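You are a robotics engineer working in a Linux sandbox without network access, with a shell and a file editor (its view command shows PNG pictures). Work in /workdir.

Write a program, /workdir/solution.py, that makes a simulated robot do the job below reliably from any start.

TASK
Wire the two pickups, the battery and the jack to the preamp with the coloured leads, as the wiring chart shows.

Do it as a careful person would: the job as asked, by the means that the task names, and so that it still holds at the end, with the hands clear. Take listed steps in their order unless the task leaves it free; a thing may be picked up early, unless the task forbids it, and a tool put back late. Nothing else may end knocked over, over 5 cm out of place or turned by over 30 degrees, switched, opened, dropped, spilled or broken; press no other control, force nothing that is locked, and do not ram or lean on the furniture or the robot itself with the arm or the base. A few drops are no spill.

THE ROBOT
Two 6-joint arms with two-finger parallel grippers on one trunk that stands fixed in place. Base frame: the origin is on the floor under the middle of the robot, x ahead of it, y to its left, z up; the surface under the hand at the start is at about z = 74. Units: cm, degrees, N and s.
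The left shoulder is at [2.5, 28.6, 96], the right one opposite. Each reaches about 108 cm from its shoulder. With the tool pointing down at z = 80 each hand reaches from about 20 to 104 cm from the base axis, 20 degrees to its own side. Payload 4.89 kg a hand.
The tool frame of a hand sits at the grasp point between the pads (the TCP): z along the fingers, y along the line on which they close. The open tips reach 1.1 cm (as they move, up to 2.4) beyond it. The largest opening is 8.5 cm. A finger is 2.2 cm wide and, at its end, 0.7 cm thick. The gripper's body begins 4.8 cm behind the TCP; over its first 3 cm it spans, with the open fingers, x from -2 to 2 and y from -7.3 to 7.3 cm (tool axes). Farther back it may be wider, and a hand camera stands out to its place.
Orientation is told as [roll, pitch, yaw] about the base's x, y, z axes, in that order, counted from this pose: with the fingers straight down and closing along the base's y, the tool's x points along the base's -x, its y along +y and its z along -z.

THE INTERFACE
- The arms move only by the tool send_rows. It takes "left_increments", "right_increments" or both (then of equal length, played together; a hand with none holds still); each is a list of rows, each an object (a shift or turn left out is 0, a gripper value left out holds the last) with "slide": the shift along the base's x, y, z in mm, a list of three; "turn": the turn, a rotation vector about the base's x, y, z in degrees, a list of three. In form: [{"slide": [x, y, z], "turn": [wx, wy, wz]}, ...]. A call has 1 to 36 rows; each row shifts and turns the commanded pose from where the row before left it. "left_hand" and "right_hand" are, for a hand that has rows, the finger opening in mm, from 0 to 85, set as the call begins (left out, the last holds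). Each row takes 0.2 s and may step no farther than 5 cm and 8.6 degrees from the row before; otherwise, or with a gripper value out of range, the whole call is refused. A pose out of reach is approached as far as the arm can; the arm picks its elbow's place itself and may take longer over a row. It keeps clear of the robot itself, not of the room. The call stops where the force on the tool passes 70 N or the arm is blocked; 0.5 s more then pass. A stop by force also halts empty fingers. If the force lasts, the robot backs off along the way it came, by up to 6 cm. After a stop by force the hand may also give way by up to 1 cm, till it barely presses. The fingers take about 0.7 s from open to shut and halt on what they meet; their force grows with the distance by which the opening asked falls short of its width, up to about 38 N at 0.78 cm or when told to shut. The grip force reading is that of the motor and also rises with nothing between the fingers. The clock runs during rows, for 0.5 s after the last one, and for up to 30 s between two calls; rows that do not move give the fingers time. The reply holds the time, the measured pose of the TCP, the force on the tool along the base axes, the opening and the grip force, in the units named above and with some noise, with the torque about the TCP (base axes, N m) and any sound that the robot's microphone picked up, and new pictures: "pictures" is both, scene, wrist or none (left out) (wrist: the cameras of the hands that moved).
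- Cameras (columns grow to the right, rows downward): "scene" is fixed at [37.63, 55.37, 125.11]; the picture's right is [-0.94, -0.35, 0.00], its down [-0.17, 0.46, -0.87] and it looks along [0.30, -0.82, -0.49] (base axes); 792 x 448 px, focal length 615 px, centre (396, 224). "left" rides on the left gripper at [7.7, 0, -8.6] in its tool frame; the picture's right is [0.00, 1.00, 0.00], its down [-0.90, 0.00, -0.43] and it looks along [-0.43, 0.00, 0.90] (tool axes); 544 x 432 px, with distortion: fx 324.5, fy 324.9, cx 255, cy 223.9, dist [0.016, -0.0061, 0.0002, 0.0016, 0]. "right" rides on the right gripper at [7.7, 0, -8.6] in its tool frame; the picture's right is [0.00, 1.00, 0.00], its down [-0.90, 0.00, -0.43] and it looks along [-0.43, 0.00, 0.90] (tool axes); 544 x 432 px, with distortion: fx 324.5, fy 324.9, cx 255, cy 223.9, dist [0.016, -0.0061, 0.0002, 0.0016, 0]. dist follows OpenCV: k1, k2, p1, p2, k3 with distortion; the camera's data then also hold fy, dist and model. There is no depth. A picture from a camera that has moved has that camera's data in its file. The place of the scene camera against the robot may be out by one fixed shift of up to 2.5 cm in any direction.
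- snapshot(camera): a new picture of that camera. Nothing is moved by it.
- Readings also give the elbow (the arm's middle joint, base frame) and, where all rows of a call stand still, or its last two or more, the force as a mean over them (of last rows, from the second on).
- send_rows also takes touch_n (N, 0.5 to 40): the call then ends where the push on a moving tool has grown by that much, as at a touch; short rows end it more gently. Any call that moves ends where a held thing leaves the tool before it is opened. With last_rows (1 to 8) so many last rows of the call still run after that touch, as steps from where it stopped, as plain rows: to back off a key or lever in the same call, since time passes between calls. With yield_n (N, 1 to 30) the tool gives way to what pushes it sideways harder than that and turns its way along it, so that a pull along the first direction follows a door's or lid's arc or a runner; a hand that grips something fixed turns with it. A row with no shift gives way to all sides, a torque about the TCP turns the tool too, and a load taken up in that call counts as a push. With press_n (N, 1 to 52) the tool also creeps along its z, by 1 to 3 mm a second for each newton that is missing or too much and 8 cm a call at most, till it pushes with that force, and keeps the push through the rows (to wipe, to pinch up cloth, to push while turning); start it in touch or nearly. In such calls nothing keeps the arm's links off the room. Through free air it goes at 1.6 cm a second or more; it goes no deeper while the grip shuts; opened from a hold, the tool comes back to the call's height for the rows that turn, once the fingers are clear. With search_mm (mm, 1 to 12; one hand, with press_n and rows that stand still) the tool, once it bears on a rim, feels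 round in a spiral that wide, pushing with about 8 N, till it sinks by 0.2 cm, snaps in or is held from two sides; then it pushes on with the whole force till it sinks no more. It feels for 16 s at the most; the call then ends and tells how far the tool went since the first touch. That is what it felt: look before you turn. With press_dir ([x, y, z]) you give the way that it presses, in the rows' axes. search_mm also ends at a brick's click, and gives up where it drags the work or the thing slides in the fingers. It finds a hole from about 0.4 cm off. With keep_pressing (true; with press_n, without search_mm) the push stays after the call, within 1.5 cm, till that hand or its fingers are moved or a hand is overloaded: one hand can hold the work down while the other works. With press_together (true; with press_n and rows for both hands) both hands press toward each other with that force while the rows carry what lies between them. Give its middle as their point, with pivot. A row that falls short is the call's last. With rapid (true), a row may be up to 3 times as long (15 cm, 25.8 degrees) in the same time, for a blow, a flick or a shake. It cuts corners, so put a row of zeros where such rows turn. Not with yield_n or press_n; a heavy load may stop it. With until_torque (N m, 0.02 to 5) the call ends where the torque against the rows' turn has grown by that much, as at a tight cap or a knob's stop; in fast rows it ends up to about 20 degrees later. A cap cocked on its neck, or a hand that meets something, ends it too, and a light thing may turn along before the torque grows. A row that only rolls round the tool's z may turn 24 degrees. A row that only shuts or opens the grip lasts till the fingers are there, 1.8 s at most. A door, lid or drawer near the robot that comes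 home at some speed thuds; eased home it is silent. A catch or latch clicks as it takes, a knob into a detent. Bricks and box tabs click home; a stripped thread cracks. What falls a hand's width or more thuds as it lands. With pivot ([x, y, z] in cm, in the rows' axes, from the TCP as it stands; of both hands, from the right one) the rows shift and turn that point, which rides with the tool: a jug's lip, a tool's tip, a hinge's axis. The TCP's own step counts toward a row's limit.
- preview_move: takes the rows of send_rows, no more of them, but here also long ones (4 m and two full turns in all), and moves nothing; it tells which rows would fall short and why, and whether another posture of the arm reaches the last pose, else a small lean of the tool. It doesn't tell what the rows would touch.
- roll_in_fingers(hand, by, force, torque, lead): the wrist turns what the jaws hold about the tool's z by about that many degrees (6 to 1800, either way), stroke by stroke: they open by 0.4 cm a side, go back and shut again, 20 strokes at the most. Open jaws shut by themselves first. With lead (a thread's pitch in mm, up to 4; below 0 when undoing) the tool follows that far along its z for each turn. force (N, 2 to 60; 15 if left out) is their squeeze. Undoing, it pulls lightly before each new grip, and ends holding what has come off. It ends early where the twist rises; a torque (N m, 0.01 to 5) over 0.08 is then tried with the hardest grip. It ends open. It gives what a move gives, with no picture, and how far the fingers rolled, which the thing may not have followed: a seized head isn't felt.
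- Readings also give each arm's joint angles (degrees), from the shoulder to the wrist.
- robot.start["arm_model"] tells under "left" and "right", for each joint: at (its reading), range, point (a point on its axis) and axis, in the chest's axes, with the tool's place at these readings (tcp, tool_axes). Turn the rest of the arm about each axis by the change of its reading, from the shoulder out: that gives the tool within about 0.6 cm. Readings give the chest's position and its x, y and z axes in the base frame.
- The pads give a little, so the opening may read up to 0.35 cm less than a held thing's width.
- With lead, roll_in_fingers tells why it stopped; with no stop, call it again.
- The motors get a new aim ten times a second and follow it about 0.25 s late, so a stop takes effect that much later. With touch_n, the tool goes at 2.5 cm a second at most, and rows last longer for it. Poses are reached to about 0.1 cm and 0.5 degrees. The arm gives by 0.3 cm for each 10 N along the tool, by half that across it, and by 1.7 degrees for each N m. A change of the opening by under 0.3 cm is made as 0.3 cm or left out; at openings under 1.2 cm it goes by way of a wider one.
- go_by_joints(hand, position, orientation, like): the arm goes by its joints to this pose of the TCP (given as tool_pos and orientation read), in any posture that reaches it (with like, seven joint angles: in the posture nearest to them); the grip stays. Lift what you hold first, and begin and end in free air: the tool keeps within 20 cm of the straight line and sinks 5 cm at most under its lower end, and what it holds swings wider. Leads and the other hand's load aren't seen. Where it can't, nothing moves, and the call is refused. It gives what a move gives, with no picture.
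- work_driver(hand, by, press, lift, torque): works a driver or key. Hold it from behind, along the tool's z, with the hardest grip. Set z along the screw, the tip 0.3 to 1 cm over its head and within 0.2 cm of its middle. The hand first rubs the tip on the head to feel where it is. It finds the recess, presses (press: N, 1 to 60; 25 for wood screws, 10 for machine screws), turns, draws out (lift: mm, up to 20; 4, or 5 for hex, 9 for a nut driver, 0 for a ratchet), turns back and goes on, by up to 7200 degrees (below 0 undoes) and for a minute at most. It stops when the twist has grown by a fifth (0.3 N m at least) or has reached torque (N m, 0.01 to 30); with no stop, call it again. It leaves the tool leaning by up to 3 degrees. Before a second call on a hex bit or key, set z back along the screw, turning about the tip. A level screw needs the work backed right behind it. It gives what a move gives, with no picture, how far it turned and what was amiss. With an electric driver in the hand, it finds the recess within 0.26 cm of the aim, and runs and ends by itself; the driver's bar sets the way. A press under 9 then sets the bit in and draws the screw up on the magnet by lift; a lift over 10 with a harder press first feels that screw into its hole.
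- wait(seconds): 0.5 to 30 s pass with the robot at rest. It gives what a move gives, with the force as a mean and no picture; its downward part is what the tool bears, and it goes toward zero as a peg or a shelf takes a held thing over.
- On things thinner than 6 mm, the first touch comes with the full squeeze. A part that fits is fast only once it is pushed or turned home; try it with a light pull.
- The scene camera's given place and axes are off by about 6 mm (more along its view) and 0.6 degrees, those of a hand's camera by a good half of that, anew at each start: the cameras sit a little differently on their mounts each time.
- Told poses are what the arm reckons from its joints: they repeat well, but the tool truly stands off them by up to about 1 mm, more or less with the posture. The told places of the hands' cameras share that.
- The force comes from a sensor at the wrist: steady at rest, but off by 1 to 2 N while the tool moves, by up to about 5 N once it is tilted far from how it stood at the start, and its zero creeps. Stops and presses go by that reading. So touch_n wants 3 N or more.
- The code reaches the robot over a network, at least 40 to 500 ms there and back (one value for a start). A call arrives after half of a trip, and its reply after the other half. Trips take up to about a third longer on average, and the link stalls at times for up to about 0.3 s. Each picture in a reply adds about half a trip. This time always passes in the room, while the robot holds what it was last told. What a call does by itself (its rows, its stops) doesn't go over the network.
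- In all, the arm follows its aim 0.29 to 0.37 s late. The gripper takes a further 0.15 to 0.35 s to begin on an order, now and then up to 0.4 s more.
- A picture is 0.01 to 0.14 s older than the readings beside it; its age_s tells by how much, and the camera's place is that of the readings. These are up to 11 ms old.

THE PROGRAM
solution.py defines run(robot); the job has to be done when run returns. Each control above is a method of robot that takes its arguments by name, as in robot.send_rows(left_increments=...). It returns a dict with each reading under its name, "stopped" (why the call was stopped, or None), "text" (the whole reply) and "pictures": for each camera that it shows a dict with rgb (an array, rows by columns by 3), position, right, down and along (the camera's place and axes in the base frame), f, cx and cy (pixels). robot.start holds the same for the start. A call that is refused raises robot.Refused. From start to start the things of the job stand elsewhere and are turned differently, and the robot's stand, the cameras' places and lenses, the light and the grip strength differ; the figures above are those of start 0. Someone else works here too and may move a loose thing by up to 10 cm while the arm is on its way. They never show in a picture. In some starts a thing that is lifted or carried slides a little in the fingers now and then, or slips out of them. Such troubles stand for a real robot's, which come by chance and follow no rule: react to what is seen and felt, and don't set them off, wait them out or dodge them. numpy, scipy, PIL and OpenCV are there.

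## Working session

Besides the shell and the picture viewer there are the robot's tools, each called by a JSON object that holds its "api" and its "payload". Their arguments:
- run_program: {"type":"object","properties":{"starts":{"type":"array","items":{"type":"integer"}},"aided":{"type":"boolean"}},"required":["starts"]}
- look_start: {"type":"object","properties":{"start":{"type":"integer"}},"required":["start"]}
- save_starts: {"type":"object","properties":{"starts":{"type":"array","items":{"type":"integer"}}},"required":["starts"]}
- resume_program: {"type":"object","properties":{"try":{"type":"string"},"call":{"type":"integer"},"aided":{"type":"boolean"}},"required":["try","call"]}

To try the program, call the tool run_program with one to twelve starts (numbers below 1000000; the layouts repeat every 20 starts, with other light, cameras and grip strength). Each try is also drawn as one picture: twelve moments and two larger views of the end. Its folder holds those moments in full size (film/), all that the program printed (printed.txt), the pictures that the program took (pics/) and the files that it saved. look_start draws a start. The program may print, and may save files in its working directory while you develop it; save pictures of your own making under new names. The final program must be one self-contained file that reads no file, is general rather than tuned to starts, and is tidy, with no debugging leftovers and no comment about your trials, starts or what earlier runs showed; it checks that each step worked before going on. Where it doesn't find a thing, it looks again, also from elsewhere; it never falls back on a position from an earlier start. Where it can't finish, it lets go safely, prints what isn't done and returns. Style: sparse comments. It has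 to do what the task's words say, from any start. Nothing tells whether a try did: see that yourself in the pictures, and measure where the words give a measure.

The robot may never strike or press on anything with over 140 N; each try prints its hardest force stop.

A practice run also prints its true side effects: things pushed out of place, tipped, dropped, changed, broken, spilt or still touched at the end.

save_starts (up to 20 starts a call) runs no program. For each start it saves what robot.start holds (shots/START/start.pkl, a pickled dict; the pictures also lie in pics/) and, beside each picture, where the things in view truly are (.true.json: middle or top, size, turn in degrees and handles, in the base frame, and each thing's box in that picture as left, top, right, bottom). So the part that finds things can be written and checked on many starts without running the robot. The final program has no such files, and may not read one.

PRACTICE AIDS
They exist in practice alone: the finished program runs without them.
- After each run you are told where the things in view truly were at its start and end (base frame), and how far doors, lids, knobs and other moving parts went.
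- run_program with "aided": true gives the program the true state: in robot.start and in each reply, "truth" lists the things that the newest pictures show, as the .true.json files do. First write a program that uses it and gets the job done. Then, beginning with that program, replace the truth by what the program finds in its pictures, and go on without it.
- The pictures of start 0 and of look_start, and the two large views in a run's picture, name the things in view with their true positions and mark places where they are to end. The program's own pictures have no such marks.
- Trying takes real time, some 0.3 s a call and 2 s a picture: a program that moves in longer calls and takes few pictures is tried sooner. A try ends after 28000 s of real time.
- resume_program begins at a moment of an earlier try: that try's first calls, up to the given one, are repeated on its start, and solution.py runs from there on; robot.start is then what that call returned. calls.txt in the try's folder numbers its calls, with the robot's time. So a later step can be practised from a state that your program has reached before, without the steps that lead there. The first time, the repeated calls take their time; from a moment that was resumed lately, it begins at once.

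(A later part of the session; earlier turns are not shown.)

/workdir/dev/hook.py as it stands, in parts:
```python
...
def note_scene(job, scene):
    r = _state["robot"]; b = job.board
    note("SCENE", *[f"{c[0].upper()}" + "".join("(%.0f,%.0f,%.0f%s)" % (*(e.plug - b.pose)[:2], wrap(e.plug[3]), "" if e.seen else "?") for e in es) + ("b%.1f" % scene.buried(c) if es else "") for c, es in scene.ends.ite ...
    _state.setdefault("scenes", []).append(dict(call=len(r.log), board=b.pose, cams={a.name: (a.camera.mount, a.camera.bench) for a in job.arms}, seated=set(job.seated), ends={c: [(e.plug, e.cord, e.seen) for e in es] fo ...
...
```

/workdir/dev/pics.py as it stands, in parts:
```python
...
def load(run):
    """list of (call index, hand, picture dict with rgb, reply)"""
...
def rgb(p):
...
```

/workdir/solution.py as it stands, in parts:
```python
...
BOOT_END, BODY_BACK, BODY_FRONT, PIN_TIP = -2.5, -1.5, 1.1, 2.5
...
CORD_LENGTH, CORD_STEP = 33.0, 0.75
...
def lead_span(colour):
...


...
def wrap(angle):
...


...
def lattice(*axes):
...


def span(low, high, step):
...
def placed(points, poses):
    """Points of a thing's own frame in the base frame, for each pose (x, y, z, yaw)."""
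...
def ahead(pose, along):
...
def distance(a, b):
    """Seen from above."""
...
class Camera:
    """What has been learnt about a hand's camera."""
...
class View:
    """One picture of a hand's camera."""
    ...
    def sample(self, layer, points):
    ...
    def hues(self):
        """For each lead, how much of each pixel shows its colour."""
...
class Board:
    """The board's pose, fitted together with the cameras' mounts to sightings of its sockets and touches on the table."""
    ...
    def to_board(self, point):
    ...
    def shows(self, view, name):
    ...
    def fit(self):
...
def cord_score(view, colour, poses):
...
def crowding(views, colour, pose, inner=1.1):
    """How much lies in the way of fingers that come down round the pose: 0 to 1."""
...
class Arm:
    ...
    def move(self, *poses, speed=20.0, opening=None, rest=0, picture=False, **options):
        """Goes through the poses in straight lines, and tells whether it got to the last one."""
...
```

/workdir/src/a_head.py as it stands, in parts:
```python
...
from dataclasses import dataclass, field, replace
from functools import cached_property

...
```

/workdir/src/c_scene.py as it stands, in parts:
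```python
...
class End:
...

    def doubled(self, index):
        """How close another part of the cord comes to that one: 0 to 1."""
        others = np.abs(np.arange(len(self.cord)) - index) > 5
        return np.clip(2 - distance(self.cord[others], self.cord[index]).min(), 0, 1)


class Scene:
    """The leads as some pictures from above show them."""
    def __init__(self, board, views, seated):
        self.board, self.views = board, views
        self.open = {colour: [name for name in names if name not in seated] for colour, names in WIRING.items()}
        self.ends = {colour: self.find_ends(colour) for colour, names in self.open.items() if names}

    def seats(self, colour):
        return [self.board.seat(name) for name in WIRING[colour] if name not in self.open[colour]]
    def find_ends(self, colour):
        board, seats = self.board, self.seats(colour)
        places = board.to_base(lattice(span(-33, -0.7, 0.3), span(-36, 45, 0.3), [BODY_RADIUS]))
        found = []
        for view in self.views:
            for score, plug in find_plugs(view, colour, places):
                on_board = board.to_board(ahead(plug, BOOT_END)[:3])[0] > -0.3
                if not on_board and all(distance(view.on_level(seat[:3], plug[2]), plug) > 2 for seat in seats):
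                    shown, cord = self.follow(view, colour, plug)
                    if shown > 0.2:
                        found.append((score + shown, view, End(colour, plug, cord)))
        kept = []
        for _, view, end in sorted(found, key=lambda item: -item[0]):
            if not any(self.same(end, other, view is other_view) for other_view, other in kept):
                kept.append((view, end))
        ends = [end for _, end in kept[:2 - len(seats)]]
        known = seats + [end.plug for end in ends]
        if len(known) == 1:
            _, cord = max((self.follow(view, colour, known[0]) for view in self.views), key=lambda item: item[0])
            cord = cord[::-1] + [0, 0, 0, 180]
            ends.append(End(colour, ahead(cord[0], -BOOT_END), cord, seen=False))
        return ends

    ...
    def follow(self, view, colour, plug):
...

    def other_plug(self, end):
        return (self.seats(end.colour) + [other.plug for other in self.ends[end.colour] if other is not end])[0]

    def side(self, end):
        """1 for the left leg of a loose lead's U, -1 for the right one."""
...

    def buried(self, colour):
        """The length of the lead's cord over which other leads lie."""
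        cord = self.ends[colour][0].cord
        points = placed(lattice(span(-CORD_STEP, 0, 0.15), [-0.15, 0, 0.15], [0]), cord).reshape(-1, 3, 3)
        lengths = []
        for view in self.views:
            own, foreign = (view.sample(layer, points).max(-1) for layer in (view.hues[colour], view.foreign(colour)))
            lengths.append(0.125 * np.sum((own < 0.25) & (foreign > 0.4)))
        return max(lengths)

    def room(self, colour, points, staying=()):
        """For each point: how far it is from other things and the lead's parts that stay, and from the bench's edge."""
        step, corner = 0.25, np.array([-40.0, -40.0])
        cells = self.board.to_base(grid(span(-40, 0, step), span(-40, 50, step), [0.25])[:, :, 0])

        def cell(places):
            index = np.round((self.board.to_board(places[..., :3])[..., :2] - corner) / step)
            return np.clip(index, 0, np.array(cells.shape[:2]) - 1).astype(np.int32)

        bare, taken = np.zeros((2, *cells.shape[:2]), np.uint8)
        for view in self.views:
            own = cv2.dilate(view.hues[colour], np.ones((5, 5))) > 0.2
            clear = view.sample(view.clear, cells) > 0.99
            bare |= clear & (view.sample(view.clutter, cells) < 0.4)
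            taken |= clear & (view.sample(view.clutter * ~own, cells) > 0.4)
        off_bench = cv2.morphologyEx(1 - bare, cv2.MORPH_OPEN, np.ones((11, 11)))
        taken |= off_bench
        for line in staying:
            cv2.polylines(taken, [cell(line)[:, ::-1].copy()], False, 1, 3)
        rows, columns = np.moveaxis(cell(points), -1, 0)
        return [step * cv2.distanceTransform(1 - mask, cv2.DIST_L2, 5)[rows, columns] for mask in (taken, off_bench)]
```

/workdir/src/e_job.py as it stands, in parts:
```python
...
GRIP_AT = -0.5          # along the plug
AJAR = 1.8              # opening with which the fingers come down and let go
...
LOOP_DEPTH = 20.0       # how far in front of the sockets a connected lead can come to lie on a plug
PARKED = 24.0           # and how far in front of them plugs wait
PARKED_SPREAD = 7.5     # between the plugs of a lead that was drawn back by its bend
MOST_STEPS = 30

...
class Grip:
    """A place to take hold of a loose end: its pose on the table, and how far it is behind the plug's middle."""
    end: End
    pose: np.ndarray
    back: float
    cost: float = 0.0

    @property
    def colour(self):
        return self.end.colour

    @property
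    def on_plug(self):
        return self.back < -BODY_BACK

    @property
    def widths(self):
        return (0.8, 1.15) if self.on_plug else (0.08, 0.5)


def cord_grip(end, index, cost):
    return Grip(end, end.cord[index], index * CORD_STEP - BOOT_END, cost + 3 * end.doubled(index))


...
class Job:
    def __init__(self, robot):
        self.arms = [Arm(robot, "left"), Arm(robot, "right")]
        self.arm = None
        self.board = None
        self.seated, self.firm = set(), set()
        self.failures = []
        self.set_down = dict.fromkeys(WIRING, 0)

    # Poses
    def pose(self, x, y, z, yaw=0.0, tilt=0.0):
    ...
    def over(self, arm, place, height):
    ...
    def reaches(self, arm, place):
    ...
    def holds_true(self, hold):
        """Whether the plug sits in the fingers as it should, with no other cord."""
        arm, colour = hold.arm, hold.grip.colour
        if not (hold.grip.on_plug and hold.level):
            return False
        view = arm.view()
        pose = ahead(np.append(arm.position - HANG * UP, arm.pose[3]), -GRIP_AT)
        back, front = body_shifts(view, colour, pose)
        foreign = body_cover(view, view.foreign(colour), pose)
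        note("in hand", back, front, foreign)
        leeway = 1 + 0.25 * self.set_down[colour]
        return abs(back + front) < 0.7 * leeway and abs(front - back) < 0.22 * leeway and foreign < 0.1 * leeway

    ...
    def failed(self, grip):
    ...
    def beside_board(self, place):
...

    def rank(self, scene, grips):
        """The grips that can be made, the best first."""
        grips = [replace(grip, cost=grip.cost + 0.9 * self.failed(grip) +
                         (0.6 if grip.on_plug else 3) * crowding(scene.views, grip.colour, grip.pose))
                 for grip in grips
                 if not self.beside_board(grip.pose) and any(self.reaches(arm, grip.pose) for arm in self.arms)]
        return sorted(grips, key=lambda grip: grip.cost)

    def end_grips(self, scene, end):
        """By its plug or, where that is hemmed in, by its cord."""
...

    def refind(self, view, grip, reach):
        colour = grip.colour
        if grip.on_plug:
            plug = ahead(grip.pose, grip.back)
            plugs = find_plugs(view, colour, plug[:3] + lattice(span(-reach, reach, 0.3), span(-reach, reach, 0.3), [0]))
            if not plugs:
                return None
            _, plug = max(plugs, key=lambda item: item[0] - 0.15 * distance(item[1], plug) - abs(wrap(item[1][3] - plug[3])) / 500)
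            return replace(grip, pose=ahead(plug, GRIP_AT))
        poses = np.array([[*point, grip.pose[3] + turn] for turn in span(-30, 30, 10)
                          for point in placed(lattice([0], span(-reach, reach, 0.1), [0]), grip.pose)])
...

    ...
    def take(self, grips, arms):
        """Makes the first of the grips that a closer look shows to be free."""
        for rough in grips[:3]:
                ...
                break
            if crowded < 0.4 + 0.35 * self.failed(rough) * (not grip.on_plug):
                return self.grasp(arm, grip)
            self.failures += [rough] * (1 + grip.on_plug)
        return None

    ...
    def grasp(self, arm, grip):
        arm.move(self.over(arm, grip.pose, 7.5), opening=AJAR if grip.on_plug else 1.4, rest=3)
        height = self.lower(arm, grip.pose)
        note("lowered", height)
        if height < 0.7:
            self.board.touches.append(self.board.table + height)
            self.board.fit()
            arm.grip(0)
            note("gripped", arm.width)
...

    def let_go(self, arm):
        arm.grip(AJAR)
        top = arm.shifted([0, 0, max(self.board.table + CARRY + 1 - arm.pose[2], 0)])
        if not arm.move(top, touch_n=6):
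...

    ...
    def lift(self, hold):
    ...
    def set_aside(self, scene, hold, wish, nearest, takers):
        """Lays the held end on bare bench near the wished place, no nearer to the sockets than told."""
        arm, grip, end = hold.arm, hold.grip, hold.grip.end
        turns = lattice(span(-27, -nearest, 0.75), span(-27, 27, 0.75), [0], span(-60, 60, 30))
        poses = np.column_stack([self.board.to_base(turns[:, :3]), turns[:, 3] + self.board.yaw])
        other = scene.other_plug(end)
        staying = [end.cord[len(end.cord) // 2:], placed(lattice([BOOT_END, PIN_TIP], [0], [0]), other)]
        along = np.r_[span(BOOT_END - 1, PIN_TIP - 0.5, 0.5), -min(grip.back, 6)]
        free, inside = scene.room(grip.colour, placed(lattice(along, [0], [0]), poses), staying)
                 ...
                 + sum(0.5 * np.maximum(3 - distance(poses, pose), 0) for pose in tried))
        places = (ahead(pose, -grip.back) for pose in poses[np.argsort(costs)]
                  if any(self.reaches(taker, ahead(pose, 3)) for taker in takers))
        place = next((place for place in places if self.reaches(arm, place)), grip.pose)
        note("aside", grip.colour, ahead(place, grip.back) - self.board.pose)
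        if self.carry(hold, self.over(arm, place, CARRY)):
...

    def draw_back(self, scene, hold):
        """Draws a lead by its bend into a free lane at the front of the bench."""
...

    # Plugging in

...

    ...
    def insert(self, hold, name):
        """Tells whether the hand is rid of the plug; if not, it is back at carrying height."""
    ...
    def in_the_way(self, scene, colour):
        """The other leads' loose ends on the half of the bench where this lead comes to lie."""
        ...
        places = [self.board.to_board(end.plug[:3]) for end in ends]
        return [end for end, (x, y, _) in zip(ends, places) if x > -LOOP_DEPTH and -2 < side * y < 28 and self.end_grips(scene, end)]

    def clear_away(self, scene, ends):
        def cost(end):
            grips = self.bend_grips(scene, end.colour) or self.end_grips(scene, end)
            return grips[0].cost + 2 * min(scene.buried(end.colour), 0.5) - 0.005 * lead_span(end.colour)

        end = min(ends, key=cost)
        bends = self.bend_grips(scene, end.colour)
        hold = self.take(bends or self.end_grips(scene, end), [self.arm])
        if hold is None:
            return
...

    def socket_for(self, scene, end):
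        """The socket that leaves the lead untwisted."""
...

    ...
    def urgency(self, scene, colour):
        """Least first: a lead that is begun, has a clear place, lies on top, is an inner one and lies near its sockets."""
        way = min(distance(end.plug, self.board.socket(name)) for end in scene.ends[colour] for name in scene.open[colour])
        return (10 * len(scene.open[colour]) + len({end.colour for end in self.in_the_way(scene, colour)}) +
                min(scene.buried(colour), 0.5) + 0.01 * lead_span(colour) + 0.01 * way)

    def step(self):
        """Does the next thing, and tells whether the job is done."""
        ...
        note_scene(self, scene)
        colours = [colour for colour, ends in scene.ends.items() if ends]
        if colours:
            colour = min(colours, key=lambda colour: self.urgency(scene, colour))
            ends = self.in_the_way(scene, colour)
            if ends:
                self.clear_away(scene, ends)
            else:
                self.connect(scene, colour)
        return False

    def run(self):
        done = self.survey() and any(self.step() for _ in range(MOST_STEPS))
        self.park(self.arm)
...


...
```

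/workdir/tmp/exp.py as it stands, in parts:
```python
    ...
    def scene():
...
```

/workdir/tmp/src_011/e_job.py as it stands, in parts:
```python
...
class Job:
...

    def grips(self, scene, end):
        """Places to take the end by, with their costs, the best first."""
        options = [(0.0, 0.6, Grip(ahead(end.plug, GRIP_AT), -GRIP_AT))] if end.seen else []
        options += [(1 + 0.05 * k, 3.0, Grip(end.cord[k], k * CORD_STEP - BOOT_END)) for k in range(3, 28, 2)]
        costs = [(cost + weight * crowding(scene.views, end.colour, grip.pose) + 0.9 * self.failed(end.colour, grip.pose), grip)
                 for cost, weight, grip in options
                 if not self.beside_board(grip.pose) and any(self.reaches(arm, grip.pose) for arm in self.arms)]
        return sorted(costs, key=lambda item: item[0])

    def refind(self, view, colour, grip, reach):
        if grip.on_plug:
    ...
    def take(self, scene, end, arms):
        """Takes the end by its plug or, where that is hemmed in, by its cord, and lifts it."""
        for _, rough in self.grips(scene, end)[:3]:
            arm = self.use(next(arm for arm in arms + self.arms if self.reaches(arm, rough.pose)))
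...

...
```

View /workdir/tmp/a.png

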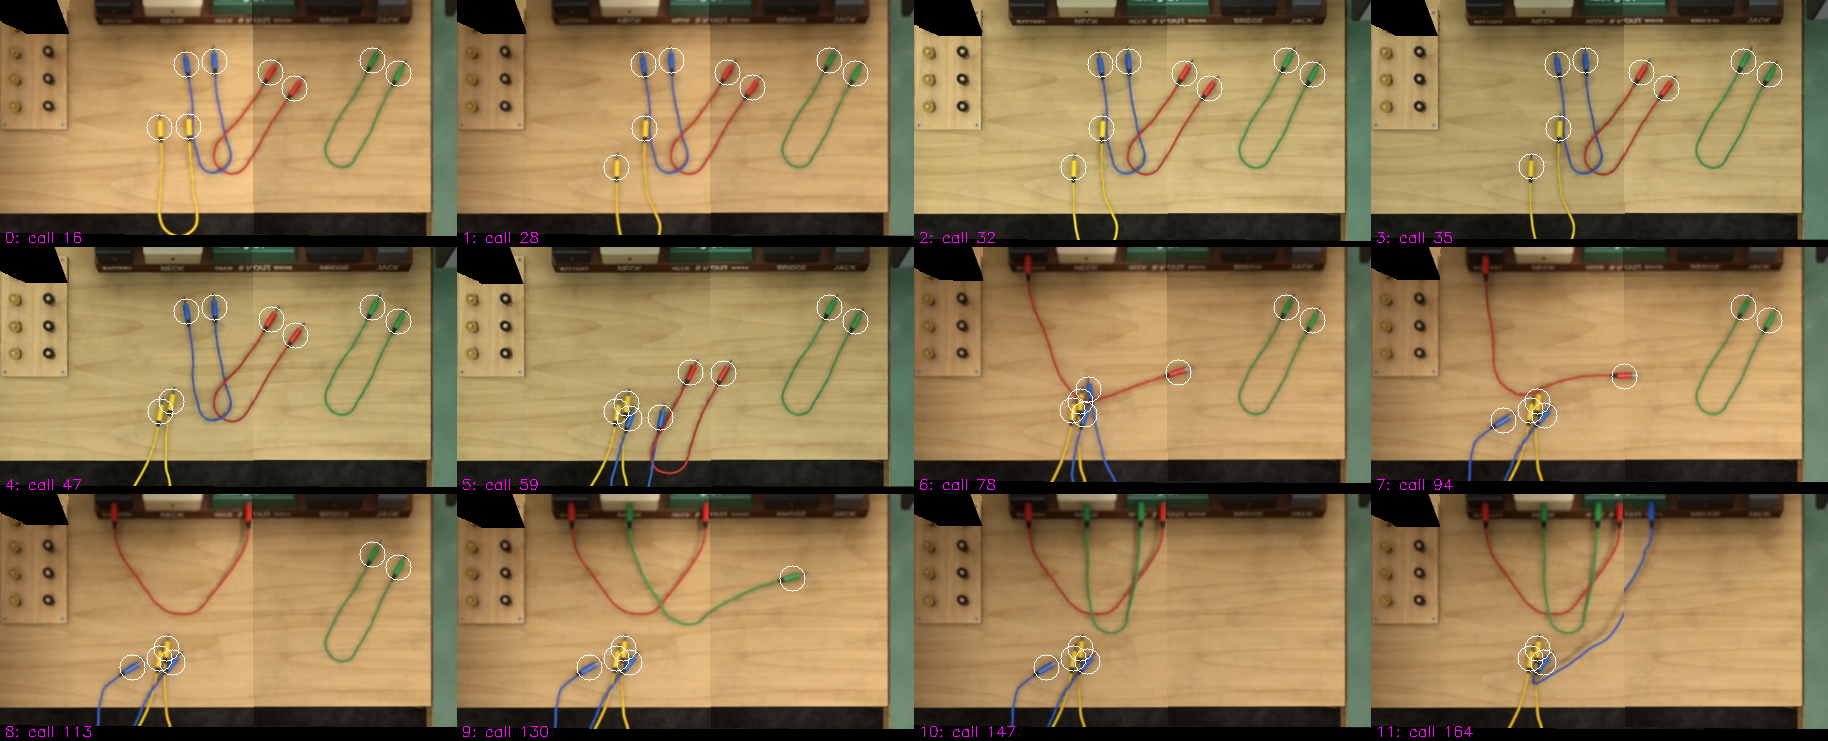

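View /workdir/tmp/m.png

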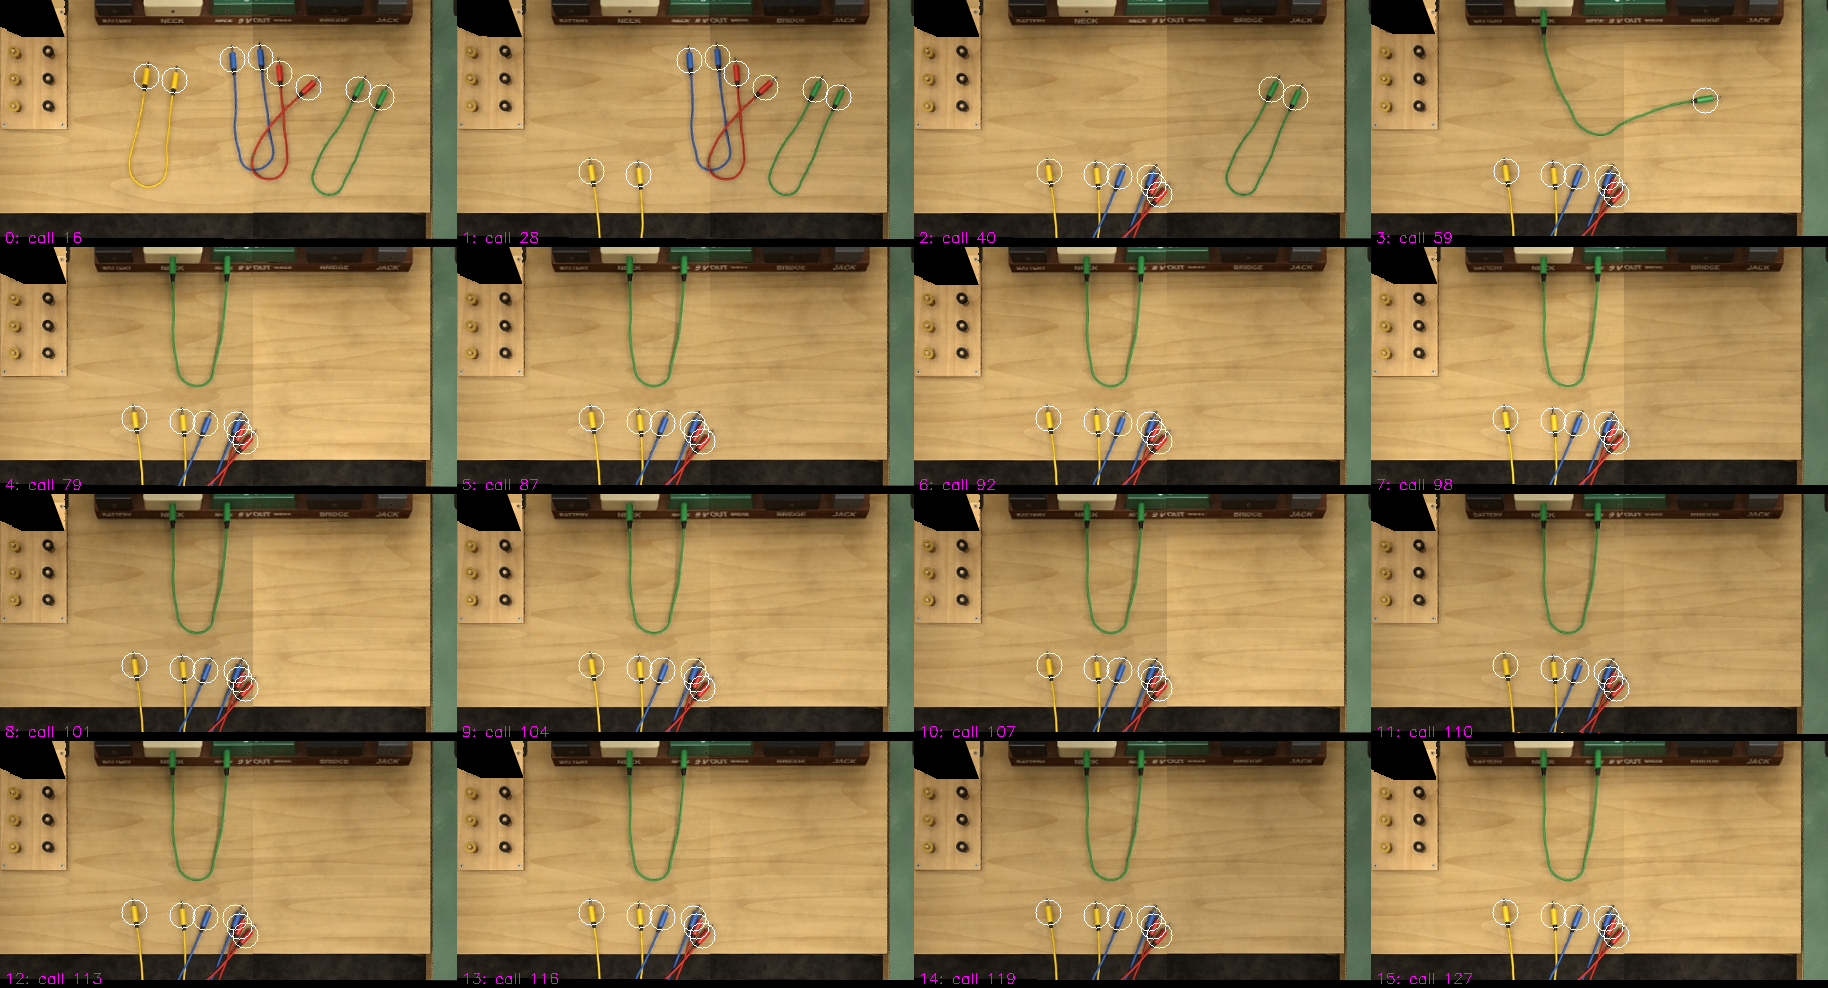

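```bash
cd /workdir
cp -r src tmp/src_013
python3 - <<'EOF'
p='/workdir/src/c_scene.py';s=open(p).read()
def rep(a,b):
    global s
    assert s.count(a)==1,(s.count(a),a)
    s=s.replace(a,b)
rep('''
    def doubled(self, index):
        """How close another part of the cord comes to that one: 0 to 1."""
        others = np.abs(np.arange(len(self.cord)) - index) > 5
        return np.clip(2 - distance(self.cord[others], self.cord[index]).min(), 0, 1)
''','')
rep('''            _, cord = max((self.follow(view, colour, known[0]) for view in self.views), key=lambda item: item[0])
            cord = cord[::-1] + [0, 0, 0, 180]
''','''            cord = self.cord_toward(colour, known[0])
''')
rep('''    def other_plug(self''','''    def cord_toward(self, colour, plug):
        """The cord as followed from that plug, but told from its far end."""
        _, cord = max((self.follow(view, colour, plug) for view in self.views), key=lambda item: item[0])
        return cord[::-1] + [0, 0, 0, 180]

    def free_cord(self, end):
        """Index and pose of the places where the end's cord lies single on the bench, as followed from either end."""
        places = []
        for cord in (end.cord, self.cord_toward(end.colour, self.other_plug(end))):
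            shown = np.max([cord_score(view, end.colour, cord) for view in self.views], 0) > 0.3
            _, inside = self.room(end.colour, cord)
            apart = np.abs(np.subtract.outer(*[np.arange(len(cord))] * 2)) > 5
            single = np.where(apart, distance(cord[:, None], cord), np.inf).min(-1) > 1.2
            places += [(index, cord[index]) for index in range(3, 32, 2) if shown[index] and single[index] and inside[index] > 1.5]
        return places

    def other_plug(self''')
a=s.index("    def buried(self");b=s.index("    def room(self")
s=s[:a]+'''    def covered(self, colour, top):
        """The length of the lead's cord over which the other lead shows."""
        cord = self.ends[colour][0].cord
        points = placed(lattice(span(-CORD_STEP, 0, 0.15), [-0.15, 0, 0.15], [0]), cord).reshape(-1, 3, 3)
        lengths = []
        for view in self.views:
            own, other = (view.sample(view.hues[name], points).max(-1) for name in (colour, top))
            lengths.append(0.125 * np.sum((own < 0.3) & (other > 0.6)))
        return max(lengths)

    def burden(self, colours):
        """How many of the other loose leads lie on these."""
        others = [other for other, ends in self.ends.items() if ends and other not in colours]
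        return sum(np.clip(4 * (self.covered(colour, other) - self.covered(other, colour)), 0, 1) for colour in colours for other in others)

'''+s[b:]
open(p,'w').write(s)

p='/workdir/src/e_job.py';s=open(p).read()
rep('''PARKED = 24.0           # and how far in front of them plugs wait
PARKED_SPREAD = 7.5     # between the plugs of a lead that was drawn back by its bend
''','''PARKED = 23.0           # and how far in front of them plugs wait
''')
rep('''    back: float
    cost: float = 0.0
''','''    back: float
    cost: float = 0.0
    forced: bool = False
''')
rep('''        return (0.8, 1.15) if self.on_plug else (0.08, 0.5)


def cord_grip(end, index, cost):
    return Grip(end, end.cord[index], index * CORD_STEP - BOOT_END, cost + 3 * end.doubled(index))
''','''        return 0.8 if self.on_plug else 0.08, 3.2 if self.forced else 1.15 if self.on_plug else 0.5
''')
rep("if not (hold.grip.on_plug and hold.level):","if not (hold.grip.on_plug and hold.level and arm.width < 1.15):")
a=s.index("    def rank(self");b=s.index("    def refind(self")
s=s[:a]+'''    def grips(self, scene, end):
        """Ways to take the end, the best first: by its plug or, where that is hemmed in, by its cord."""
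        grips = [Grip(end, ahead(end.plug, GRIP_AT), -GRIP_AT)] if end.seen else []
        grips += [Grip(end, pose, index * CORD_STEP - BOOT_END, 1 + 0.05 * index) for index, pose in scene.free_cord(end)]
        for grip in grips:
            grip.cost += 0.9 * self.failed(grip) + (0.6 if grip.on_plug else 3) * crowding(scene.views, grip.colour, grip.pose)
        return sorted((grip for grip in grips if not self.beside_board(grip.pose) and
                       any(self.reaches(arm, grip.pose) for arm in self.arms)), key=lambda grip: grip.cost)

'''+s[b:]
rep('''        """Makes the first of the grips that a closer look shows to be free."""''','''        """Makes the first of the grips that a closer look shows to be free, or that has been passed over too often."""''')
rep('''            if crowded < 0.4 + 0.35 * self.failed(rough) * (not grip.on_plug):
                return self.grasp(arm, grip)
''','''            if crowded < 0.4 or self.failed(rough) >= 2 + 2 * grip.on_plug:
                return self.grasp(arm, replace(grip, forced=crowded >= 0.4))
''')
rep('''        arm.move(self.over(arm, grip.pose, 7.5), opening=AJAR if grip.on_plug else 1.4, rest=3)
''','''        wider = 0.9 * (self.failed(grip) % 3) * grip.forced
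        arm.move(self.over(arm, grip.pose, 7.5), opening=(AJAR if grip.on_plug else 1.4) + wider, rest=3)
''')
rep('''        if height < 0.7:
            self.board.touches.append(self.board.table + height)
            self.board.fit()
''','''        if height < 0.25 or height < 0.7 and not grip.forced:
            self.board.touches.append(self.board.table + height)
            self.board.fit()
        if height < 0.7:
''')
rep('''        arm.grip(AJAR)
        top''','''        arm.grip(max(AJAR, arm.width + 0.8) if arm.opening == 0 else arm.opening)
        top''')
a=s.index("    def draw_back(self");b=s.index("    # Plugging in")
s=s[:a]+s[b:]
rep("-min(grip.back, 6)]","-back]")
rep('''        other = scene.other_plug(end)
        staying''','''        other, back = scene.other_plug(end), min(grip.back, 7)
        staying''')
rep("places = (ahead(pose, -grip.back) for pose","places = (ahead(pose, -back) for pose")
rep("ahead(place, grip.back) - self.board.pose","ahead(place, back) - self.board.pose")
a=s.index("    def clear_away(self");b=s.index("    def socket_for(self")
s=s[:a]+'''    def clear_away(self, scene, ends):
        """Moves one of the ends back to the front of the bench, in its own lane."""
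        end = min(ends, key=lambda end: self.grips(scene, end)[0].cost + scene.burden({end.colour}) - 0.005 * lead_span(end.colour))
        hold = self.take(self.grips(scene, end), [self.arm])
        if hold is not None and self.lift(hold):
            lane = self.board.to_board(end.cord[18, :3])[1] + (len(scene.open[end.colour]) == 2 and scene.side(end))
            self.set_aside(scene, hold, self.pose(-PARKED, lane, 0), PARKED, self.arms)

'''+s[b:]
s=s.replace("self.end_grips(","self.grips(")
rep('''        return (10 * len(scene.open[colour]) + len({end.colour for end in self.in_the_way(scene, colour)}) +
                min(scene.buried(colour), 0.5) + 0.01 * lead_span(colour) + 0.01 * way)
''','''        ends = self.in_the_way(scene, colour)
        first = {end.colour for end in ends}
        return (10 * len(scene.open[colour]) + 0.4 * len(ends) + 0.5 * (scene.burden(first) + scene.burden(first | {colour})) +
                0.01 * lead_span(colour) + 0.02 * way)
''')
rep("[0], span(-60, 60, 30))","[0], span(-60, 60, 20))")
open(p,'w').write(s)
p='/workdir/dev/hook.py';s=open(p).read()
rep('("b%.1f" % scene.buried(c) if es else "")','("b%.1f" % scene.burden({c}) if es else "")')
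open(p,'w').write(s)
EOF
./build.sh
cat > dev/replay.py <<'EOF'
"""dev/replay.py RUN [k ...]: plans again on the overviews of a run"""
import sys,time; sys.path.insert(0,'/workdir/dev')
from pics import *
exec(open('solution.py').read().split('import pickle as _pickle')[0])
def note(*a): print('   ',*[np.round(x,1) if isinstance(x,(np.ndarray,float)) else x for x in a])
def job_at(run,k,P=None):
    S=pickle.load(open(run+'/scenes.pkl','rb'));P=P or load(run);s=S[k]
    st=pickle.load(open(f"shots/{int(run.split('start')[1])%60}/start.pkl",'rb'))
    class Rb: start=st
    J=Job(Rb);J.board=Board(s['board']);J.seated=set(s['seated']);vs=[]
    Q=[q for q in P if q[0]<=s['call']]
    n=2 if Q[-1][3].get(Q[-1][1]+'_tool_pos',[0,0,200])[2]>103 else 5
    for i,h,p,r in Q[-n:]:
        c=Camera();c.mount,c.bench=s['cams'][h];vs.append(View(rgb(p),c))
    J.arm=J.arms[h=='right']
    return J,Scene(J.board,vs,J.seated)
if __name__=='__main__':
  for run in sys.argv[1].split(','):
    for k in map(int,sys.argv[2:]):
        t0=time.time();J,sc=job_at(run,k);b=J.board;t1=time.time()
        print(run,k,*[f"{c[0].upper()}" + "".join("(%.0f,%.0f,%.0f%s)" % (*(e.plug - b.pose)[:2], wrap(e.plug[3]), "" if e.seen else "?") for e in es) + ("b%.1f u%.2f" % (sc.burden({c}),J.urgency(sc,c)) if es else "") for c, es in sc.ends.items()], '%.1f+%.1fs'%(t1-t0,time.time()-t1))
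EOF
python3 dev/replay.py $(ls -d runs/013_* runs/012_* runs/011_start0 | tr '\n' ',' | sed 's/,$//') 0
```

```text
1122 solution.py
runs/011_start0 0 R(-10,-4,-2)(-10,-9,-4)b0.0 u22.05 G(-10,-16,29)(-7,-20,29)b0.0 u22.15 B(-5,12,0)(-5,17,-1)b1.0 u22.54 Y(-18,11,-4)(-17,16,-4)b0.0 u22.24 1.8+2.6s
runs/012_start13 0 R(-11,-9,-48)(-8,-4,4)b0.0 u22.51 G(-11,-17,-26)(-12,-21,-25)b0.0 u23.18 B(-6,4,5)(-6,-1,4)b1.0 u21.82 Y(-9,13,-8)(-9,18,-8)b0.0 u22.56 1.8+2.9s
runs/012_start18 0 R(-7,-6,14)(-9,-2,18)b1.0 u22.49 G(-7,-15,-15)(-9,-19,-19)b0.0 u23.01 B(-11,3,-14)(-9,7,-14)b0.0 u21.95 Y(-14,18,-5)(-14,13,-5)b0.0 u22.21 1.8+2.8s
runs/012_start4 0 R(-10,-6,-4)(-10,-1,-2)b0.0 u22.01 G(-13,-20,-19)(-12,-15,-16)b0.0 u22.55 B(-10,3,1)(-10,8,1)b0.0 u21.95 Y(-6,12,-1)(-6,17,1)b0.0 u22.11 1.9+2.9s
runs/012_start6 0 R(-8,-5,-4)(-5,-2,-19)b1.0 u21.93 G(-10,-18,19)(-12,-14,20)b0.0 u22.13 B(-6,8,10)(-5,4,4)b0.0 u22.39 Y(-10,12,-19)(-8,17,-18)b0.0 u23.15 1.7+2.7s
runs/013_start21 0 R(-10,-2,19)(-8,-7,18)b0.0 u22.03 G(-16,-11,-16)(-17,-16,-16)b0.0 u22.14 B(-10,3,6)(-11,8,6)b0.0 u21.95 Y(-11,17,-28)(-8,21,-26)b0.0 u22.24 1.8+2.6s
runs/013_start22 0 R(-6,-6,4)(-6,-1,4)b0.0 u21.95 G(-9,-22,-10)(-8,-17,-10)b0.0 u22.56 B(-5,7,-1)(-5,11,-1)b1.0 u22.44 Y(-14,15,-5)(-16,10,-2)b0.0 u22.19 1.9+2.9s
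runs/013_start24 0 R(-10,-6,-2)(-10,-1,-1)b0.0 u22.01 G(-12,-15,-16)(-13,-20,-18)b0.0 u22.55 B(-10,8,1)(-10,4,0)b0.0 u21.95 Y(-6,12,0)(-6,17,1)b0.0 u22.11 1.9+3.1s
runs/013_start25 0 R(-10,-6,12)(-9,-11,12)b0.0 u22.07 G(-10,-19,26)(-8,-23,26)b0.0 u22.21 B(-10,3,-32)(-7,7,-32)b0.0 u21.93 Y(-12,14,-15)(-11,19,-14)b0.0 u22.21 1.8+2.8s
runs/013_start26 0 R(-8,-5,-4)(-5,-2,-16)b1.0 u21.93 G(-12,-14,19)(-10,-18,19)b0.0 u22.13 B(-6,8,11)(-5,4,5)b0.0 u22.39 Y(-8,17,-19)(-10,12,-20)b0.0 u23.14 1.9+2.8s
runs/013_start27 0 R(-11,-7,-38)(-8,-3,-32)b0.0 u22.50 G(-6,-20,-29)(-8,-24,-29)b0.0 u23.20 B(-7,11,10)(-6,6,6)b1.0 u21.94 Y(-17,15,1)(-17,11,5)b0.0 u22.23 1.5+2.8s
runs/013_start32 0 R(-5,-7,-5)(-4,-2,-5)b0.0 u21.77 G(-9,-16,22)(-7,-21,21)b0.0 u22.14 B(-13,-1,5)(-13,-6,5)b0.5 u21.93 Y(-11,18,-29)(-13,13,-30)b0.0 u23.01 1.9+3.1s
runs/013_start33 0 R(-8,-5,4)(-11,-9,-50)b0.0 u22.51 G(-12,-21,-26)(-11,-18,-28)b0.0 u23.19 B(-6,3,4)(-6,-1,5)b1.0 u21.82 Y(-9,18,-10)(-9,13,-9)b0.0 u22.55 1.9+3.0s
```

```bash
cd /workdir && python3 - <<'EOF'
p='/workdir/src/c_scene.py';s=open(p).read()
s=s.replace('''        self.ends = {colour: self.find_ends(colour) for colour, names in self.open.items() if names}
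''','''        self.ends = {colour: self.find_ends(colour) for colour, names in self.open.items() if names}
        self.free_cord, self.covered = cache(self.free_cord), cache(self.covered)
''')
open(p,'w').write(s)
p='/workdir/src/a_head.py';s=open(p).read()
s=s.replace("from functools import cached_property","from functools import cache, cached_property")
open(p,'w').write(s)
p='/workdir/src/e_job.py';s=open(p).read()
s=s.replace('''        colours = [colour for colour, ends in scene.ends.items() if ends]
        if colours:
''','''        colours = [colour for colour, ends in scene.ends.items() if ends]
        self.idle = 0 if colours else self.idle + 1
        if colours:
''')
s=s.replace('''        self.failures = []
''','''        self.failures = []
        self.idle = 0
''')
s=s.replace("any(self.step() for _ in range(MOST_STEPS))","any(self.step() for _ in range(MOST_STEPS) if self.idle < 3)")
open(p,'w').write(s)
EOF
./build.sh; python3 dev/replay.py runs/013_start27,runs/013_start33 0 11
```

```text
1125 solution.py
runs/013_start27 0 R(-11,-7,-38)(-8,-3,-32)b0.0 u22.50 G(-6,-20,-29)(-8,-24,-29)b0.0 u23.20 B(-7,11,10)(-6,6,6)b1.0 u21.94 Y(-17,15,1)(-17,11,5)b0.0 u22.23 1.5+1.7s
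runs/013_start27 11 B(-24,13,-38)b1.0 u11.30 Y(-22,14,-8)(-23,16,-10)b0.0 u20.74 0.9+0.0s
runs/013_start33 0 R(-8,-5,4)(-11,-9,-50)b0.0 u22.51 G(-12,-21,-26)(-11,-18,-28)b0.0 u23.19 B(-6,3,4)(-6,-1,5)b1.0 u21.82 Y(-9,18,-10)(-9,13,-9)b0.0 u22.55 1.9+1.7s
runs/013_start33 11 R(-28,1,-40)(-27,2,-26)b0.0 u20.75 B(-26,3,-24)(-25,8,-21)b2.0 u21.62 Y(-25,20,9)(-25,12,6)b0.0 u20.77 1.6+0.0s
```

{"api": "run_program", "payload": {"starts": [40,42,46,47,52,53,55,56,59], "aided": true}}

```text
start 40: the simulator could not run this start; take another

start 42: the program ran to its end; ended at 910 s after 275 calls; force stops 0; side effects: none; picture: runs/014_start42/film.png
truly, at the start (base frame, cm): green lead middle [57.2, -7.7, 74.2]; green plug middle [68.4, -7.0, 74.5], turned -99.0 degrees; green plug middle [67.7, -11.7, 74.5], turned -99.0 degrees; red lead middle [59.6, 5.9, 74.2]; red plug middle [70.2, 9.3, 74.5], turned -85.0 degrees; red plug middle [70.7, 4.5, 74.5], turned -85.0 degrees; yellow lead middle [50.7, 23.6, 74.3]; yellow plug middle [62.2, 25.3, 74.5], turned -95.0 degrees; yellow plug middle [61.0, 20.0, 74.5], turned -91.0 degrees; blue lead middle [60.2, 19.3, 74.2]; blue plug middle [71.1, 21.7, 74.5], turned -91.0 degrees; blue plug middle [71.2, 16.9, 74.5], turned -90.0 degrees; knurled ring nut middle [62.4, 43.5, 75.8], turned 90.0 degrees; knurled ring nut middle [66.8, 43.5, 75.8], turned 90.0 degrees; brass washer middle [62.4, 49.1, 75.7], turned 90.0 degrees; brass washer middle [66.8, 49.1, 75.7], turned 90.0 degrees
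truly, at the end (base frame, cm): green lead middle [64.6, 19.4, 75.7]; green plug middle [75.4, 23.5, 77.3], turned -90.0 degrees; green plug middle [75.4, 15.1, 77.3], turned -90.0 degrees; red lead middle [65.8, 22.2, 75.6]; red plug middle [75.4, 32.5, 77.3], turned -90.0 degrees; red plug middle [75.4, 11.7, 77.3], turned -90.0 degrees; yellow lead middle [66.2, -0.8, 76.1]; yellow plug middle [75.4, 8.3, 77.3], turned -89.0 degrees; yellow plug middle [75.4, -12.2, 77.3], turned -90.0 degrees; blue lead middle [64.7, 1.3, 75.5]; blue plug middle [75.4, 4.9, 77.3], turned -90.0 degrees; blue plug middle [75.4, -3.5, 77.3], turned -90.0 degrees; brass base plate middle [58.3, -56.5, 76.6], turned -90.0 degrees; knurled ring nut middle [62.4, 43.5, 75.8], turned 90.0 degrees; alnico bar middle [65.8, -56.5, 75.8], turned -90.0 degrees; brass washer middle [66.8, 49.1, 75.7], turned 90.0 degrees
All four leads are connected.
275 calls 110 pictures 15 scenes

start 46: the program ran to its end; ended at 686 s after 224 calls; force stops 0; side effects: none; picture: runs/014_start46/film.png
truly, at the start (base frame, cm): green lead middle [55.0, -19.4, 74.2]; green plug middle [64.6, -13.6, 74.5], turned -71.0 degrees; green plug middle [66.1, -18.2, 74.5], turned -71.0 degrees; red lead middle [59.7, -0.8, 74.2]; red plug middle [71.7, -2.2, 74.5], turned -105.0 degrees; red plug middle [68.5, -5.3, 74.5], turned -94.0 degrees; yellow lead middle [57.2, 18.1, 74.2]; yellow plug middle [68.2, 16.7, 74.5], turned -110.0 degrees; yellow plug middle [66.6, 12.2, 74.5], turned -110.0 degrees; blue lead middle [60.1, 4.0, 74.4]; blue plug middle [70.4, 7.9, 74.5], turned -80.0 degrees; blue plug middle [71.3, 3.8, 74.5], turned -85.0 degrees; knurled ring nut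 middle [62.4, 33.5, 75.8], turned 90.0 degrees; knurled ring nut middle [66.8, 33.5, 75.8], turned 90.0 degrees; knurled ring nut middle [71.2, 33.5, 75.8], turned 90.0 degrees; brass washer middle [62.4, 39.1, 75.7], turned 90.0 degrees
truly, at the end (base frame, cm): green lead middle [64.6, 9.5, 75.7]; green plug middle [75.4, 13.5, 77.3], turned -90.0 degrees; green plug middle [75.4, 5.1, 77.3], turned -90.0 degrees; red lead middle [65.8, 12.1, 75.6]; red plug middle [75.4, 22.5, 77.3], turned -90.0 degrees; red plug middle [75.4, 1.7, 77.3], turned -89.0 degrees; yellow lead middle [65.7, -11.9, 76.0]; yellow plug middle [75.4, -1.7, 77.3], turned -90.0 degrees; yellow plug middle [75.4, -22.2, 77.3], turned -90.0 degrees; blue lead middle [64.7, -9.6, 75.6]; blue plug middle [75.4, -5.1, 77.3], turned -90.0 degrees; blue plug middle [75.4, -13.5, 77.3], turned -90.0 degrees; brass base plate middle [58.3, -66.5, 76.6], turned -90.0 degrees; alnico bar middle [65.8, -66.5, 75.8], turned -90.0 degrees
All four leads are connected.
224 calls 90 pictures 12 scenes

start 47: the program ran to its end; ended at 856 s after 282 calls; force stops 0; side effects: none; picture: runs/014_start47/film.png
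truly, at the start (base frame, cm): green lead middle [59.6, -6.9, 74.2]; green plug middle [70.4, -10.0, 74.5], turned -119.0 degrees; green plug middle [68.1, -14.2, 74.5], turned -119.0 degrees; red lead middle [58.1, 11.2, 74.3]; red plug middle [68.4, 7.0, 74.5], turned -122.0 degrees; red plug middle [65.8, 2.9, 74.5], turned -126.0 degrees; yellow lead middle [48.4, 22.7, 74.2]; yellow plug middle [59.2, 25.5, 74.5], turned -88.0 degrees; yellow plug middle [59.4, 20.8, 74.5], turned -88.0 degrees; blue lead middle [59.2, 17.4, 74.3]; blue plug middle [69.8, 21.2, 74.5], turned -81.0 degrees; blue plug middle [70.4, 16.5, 74.5], turned -86.0 degrees; knurled ring nut middle [62.4, 43.5, 75.8], turned 90.0 degrees; knurled ring nut middle [66.8, 43.5, 75.8], turned 90.0 degrees; brass washer middle [62.4, 49.1, 75.7], turned 90.0 degrees; brass washer middle [66.8, 49.1, 75.7], turned 90.0 degrees
truly, at the end (base frame, cm): green lead middle [64.6, 19.4, 75.7]; green plug middle [75.4, 23.5, 77.3], turned -90.0 degrees; green plug middle [75.4, 15.1, 77.3], turned -90.0 degrees; red lead middle [71.1, 18.7, 76.6]; red plug middle [75.4, 32.5, 77.3], turned 91.0 degrees; red plug middle [75.4, 11.7, 77.3], turned 90.0 degrees; yellow lead middle [70.9, 2.0, 77.7]; yellow plug middle [75.4, 8.3, 77.3], turned -90.0 degrees; yellow plug middle [75.4, -12.2, 77.3], turned -91.0 degrees; blue lead middle [70.4, 6.6, 76.5]; blue plug middle [75.4, 4.9, 77.3], turned -90.0 degrees; blue plug middle [75.4, -3.5, 77.3], turned -91.0 degrees; brass base plate middle [58.3, -56.5, 76.6], turned -90.0 degrees; brass washer middle [62.4, 49.1, 75.7], turned 90.0 degrees; knurled ring nut middle [62.4, 43.5, 75.8], turned 90.0 degrees; alnico bar middle [65.8, -56.5,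 75.8], turned -90.0 degrees
All four leads are connected.
282 calls 111 pictures 16 scenes

start 52: the program ran to its end; ended at 726 s after 241 calls; force stops 0; side effects: none; picture: runs/014_start52/film.png
truly, at the start (base frame, cm): green lead middle [63.6, -32.4, 74.2]; green plug middle [72.9, -26.1, 74.5], turned -68.0 degrees; green plug middle [74.7, -30.5, 74.5], turned -68.0 degrees; red lead middle [66.2, -13.0, 74.4]; red plug middle [77.2, -11.8, 74.5], turned -97.0 degrees; red plug middle [76.6, -16.6, 74.5], turned -97.0 degrees; yellow lead middle [60.2, 11.1, 74.2]; yellow plug middle [70.8, 7.6, 74.5], turned -120.0 degrees; yellow plug middle [68.4, 3.5, 74.5], turned -120.0 degrees; blue lead middle [57.9, -14.2, 74.2]; blue plug middle [68.6, -10.9, 74.5], turned -85.0 degrees; blue plug middle [69.0, -15.7, 74.5], turned -85.0 degrees; knurled ring nut middle [67.4, 23.5, 75.8], turned 90.0 degrees; knurled ring nut middle [71.8, 23.5, 75.8], turned 90.0 degrees; brass washer middle [67.4, 29.1, 75.7], turned 90.0 degrees; brass washer middle [71.8, 29.1, 75.7], turned 90.0 degrees
truly, at the end (base frame, cm): green lead middle [69.6, -0.5, 75.7]; green plug middle [80.4, 3.5, 77.3], turned -90.0 degrees; green plug middle [80.4, -4.9, 77.3], turned -90.0 degrees; red lead middle [70.9, 2.1, 75.5]; red plug middle [80.4, 12.5, 77.3], turned -90.0 degrees; red plug middle [80.4, -8.3, 77.3], turned -90.0 degrees; yellow lead middle [70.7, -21.9, 76.0]; yellow plug middle [80.4, -11.7, 77.3], turned -90.0 degrees; yellow plug middle [80.4, -32.2, 77.3], turned -90.0 degrees; blue lead middle [69.7, -18.9, 75.8]; blue plug middle [80.4, -23.5, 77.3], turned 90.0 degrees; blue plug middle [80.4, -15.1, 77.3], turned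 90.0 degrees; brass base plate middle [63.3, -76.5, 76.6], turned -90.0 degrees
All four leads are connected.
241 calls 98 pictures 13 scenes

start 53: the program ran to its end; ended at 811 s after 244 calls; force stops 0; side effects: none; picture: runs/014_start53/film.png
truly, at the start (base frame, cm): green lead middle [60.1, -9.7, 74.2]; green plug middle [70.6, -12.6, 74.5], turned -117.0 degrees; green plug middle [69.2, -16.4, 74.5], turned -115.0 degrees; red lead middle [62.5, 1.2, 74.5]; red plug middle [73.3, 0.5, 74.5], turned 95.0 degrees; red plug middle [70.9, -4.3, 74.5], turned 43.0 degrees; yellow lead middle [61.6, 22.0, 74.2]; yellow plug middle [72.8, 22.8, 74.5], turned -98.0 degrees; yellow plug middle [72.1, 18.1, 74.5], turned -98.0 degrees; blue lead middle [64.7, 5.1, 74.2]; blue plug middle [75.4, 8.5, 74.5], turned -85.0 degrees; blue plug middle [75.9, 3.7, 74.5], turned -85.0 degrees; knurled ring nut middle [67.4, 38.5, 75.8], turned 90.0 degrees; knurled ring nut middle [71.8, 38.5, 75.8], turned 90.0 degrees; brass washer middle [67.4, 44.1, 75.7], turned 90.0 degrees; knurled ring nut middle [76.2, 38.5, 75.8], turned 90.0 degrees
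truly, at the end (base frame, cm): red lead middle [70.9, 17.0, 75.9]; red plug middle [80.4, 6.7, 77.3], turned 90.0 degrees; yellow lead middle [70.7, -7.0, 76.0]; yellow plug middle [80.4, 3.3, 77.3], turned -90.0 degrees; yellow plug middle [80.4, -17.2, 77.3], turned -90.0 degrees; blue lead middle [69.7, -4.4, 75.6]; blue plug middle [80.4, -0.1, 77.3], turned -90.0 degrees; blue plug middle [80.4, -8.5, 77.3], turned -90.0 degrees; brass base plate middle [63.3, -61.5, 76.6], turned -90.0 degrees; alnico bar middle [70.8, -61.5, 75.8], turned -90.0 degrees
All four leads are connected.
244 calls 98 pictures 13 scenes

start 55: the simulator could not run this start; take another

start 56: the simulator could not run this start; take another

start 59: the simulator could not run this start; take another
```

```bash
cd /workdir; ls -d runs/014*; ls runs/014_start40 runs/014_start55 2>&1 | head; free -m; df -h . | tail -1; du -sh runs; for s in 42 47; do python3 dev/scenes.py runs/014_start$s 0 16; cp tmp/m.png tmp/e$s.png; done
```

```text
runs/014_start40
runs/014_start42
runs/014_start46
runs/014_start47
runs/014_start52
runs/014_start53
runs/014_start55
runs/014_start56
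runs/014_start59
runs/014_start40:
notes.txt
pics
printed.txt
solution.py

runs/014_start55:
notes.txt
pics
printed.txt
               total        used        free      shared  buff/cache   available
Mem:            3984         357        3621          13         230        3627
Swap:              0           0           0
/dev/vda        252G  2.9G   79G   4% /
1.2G	runs
```

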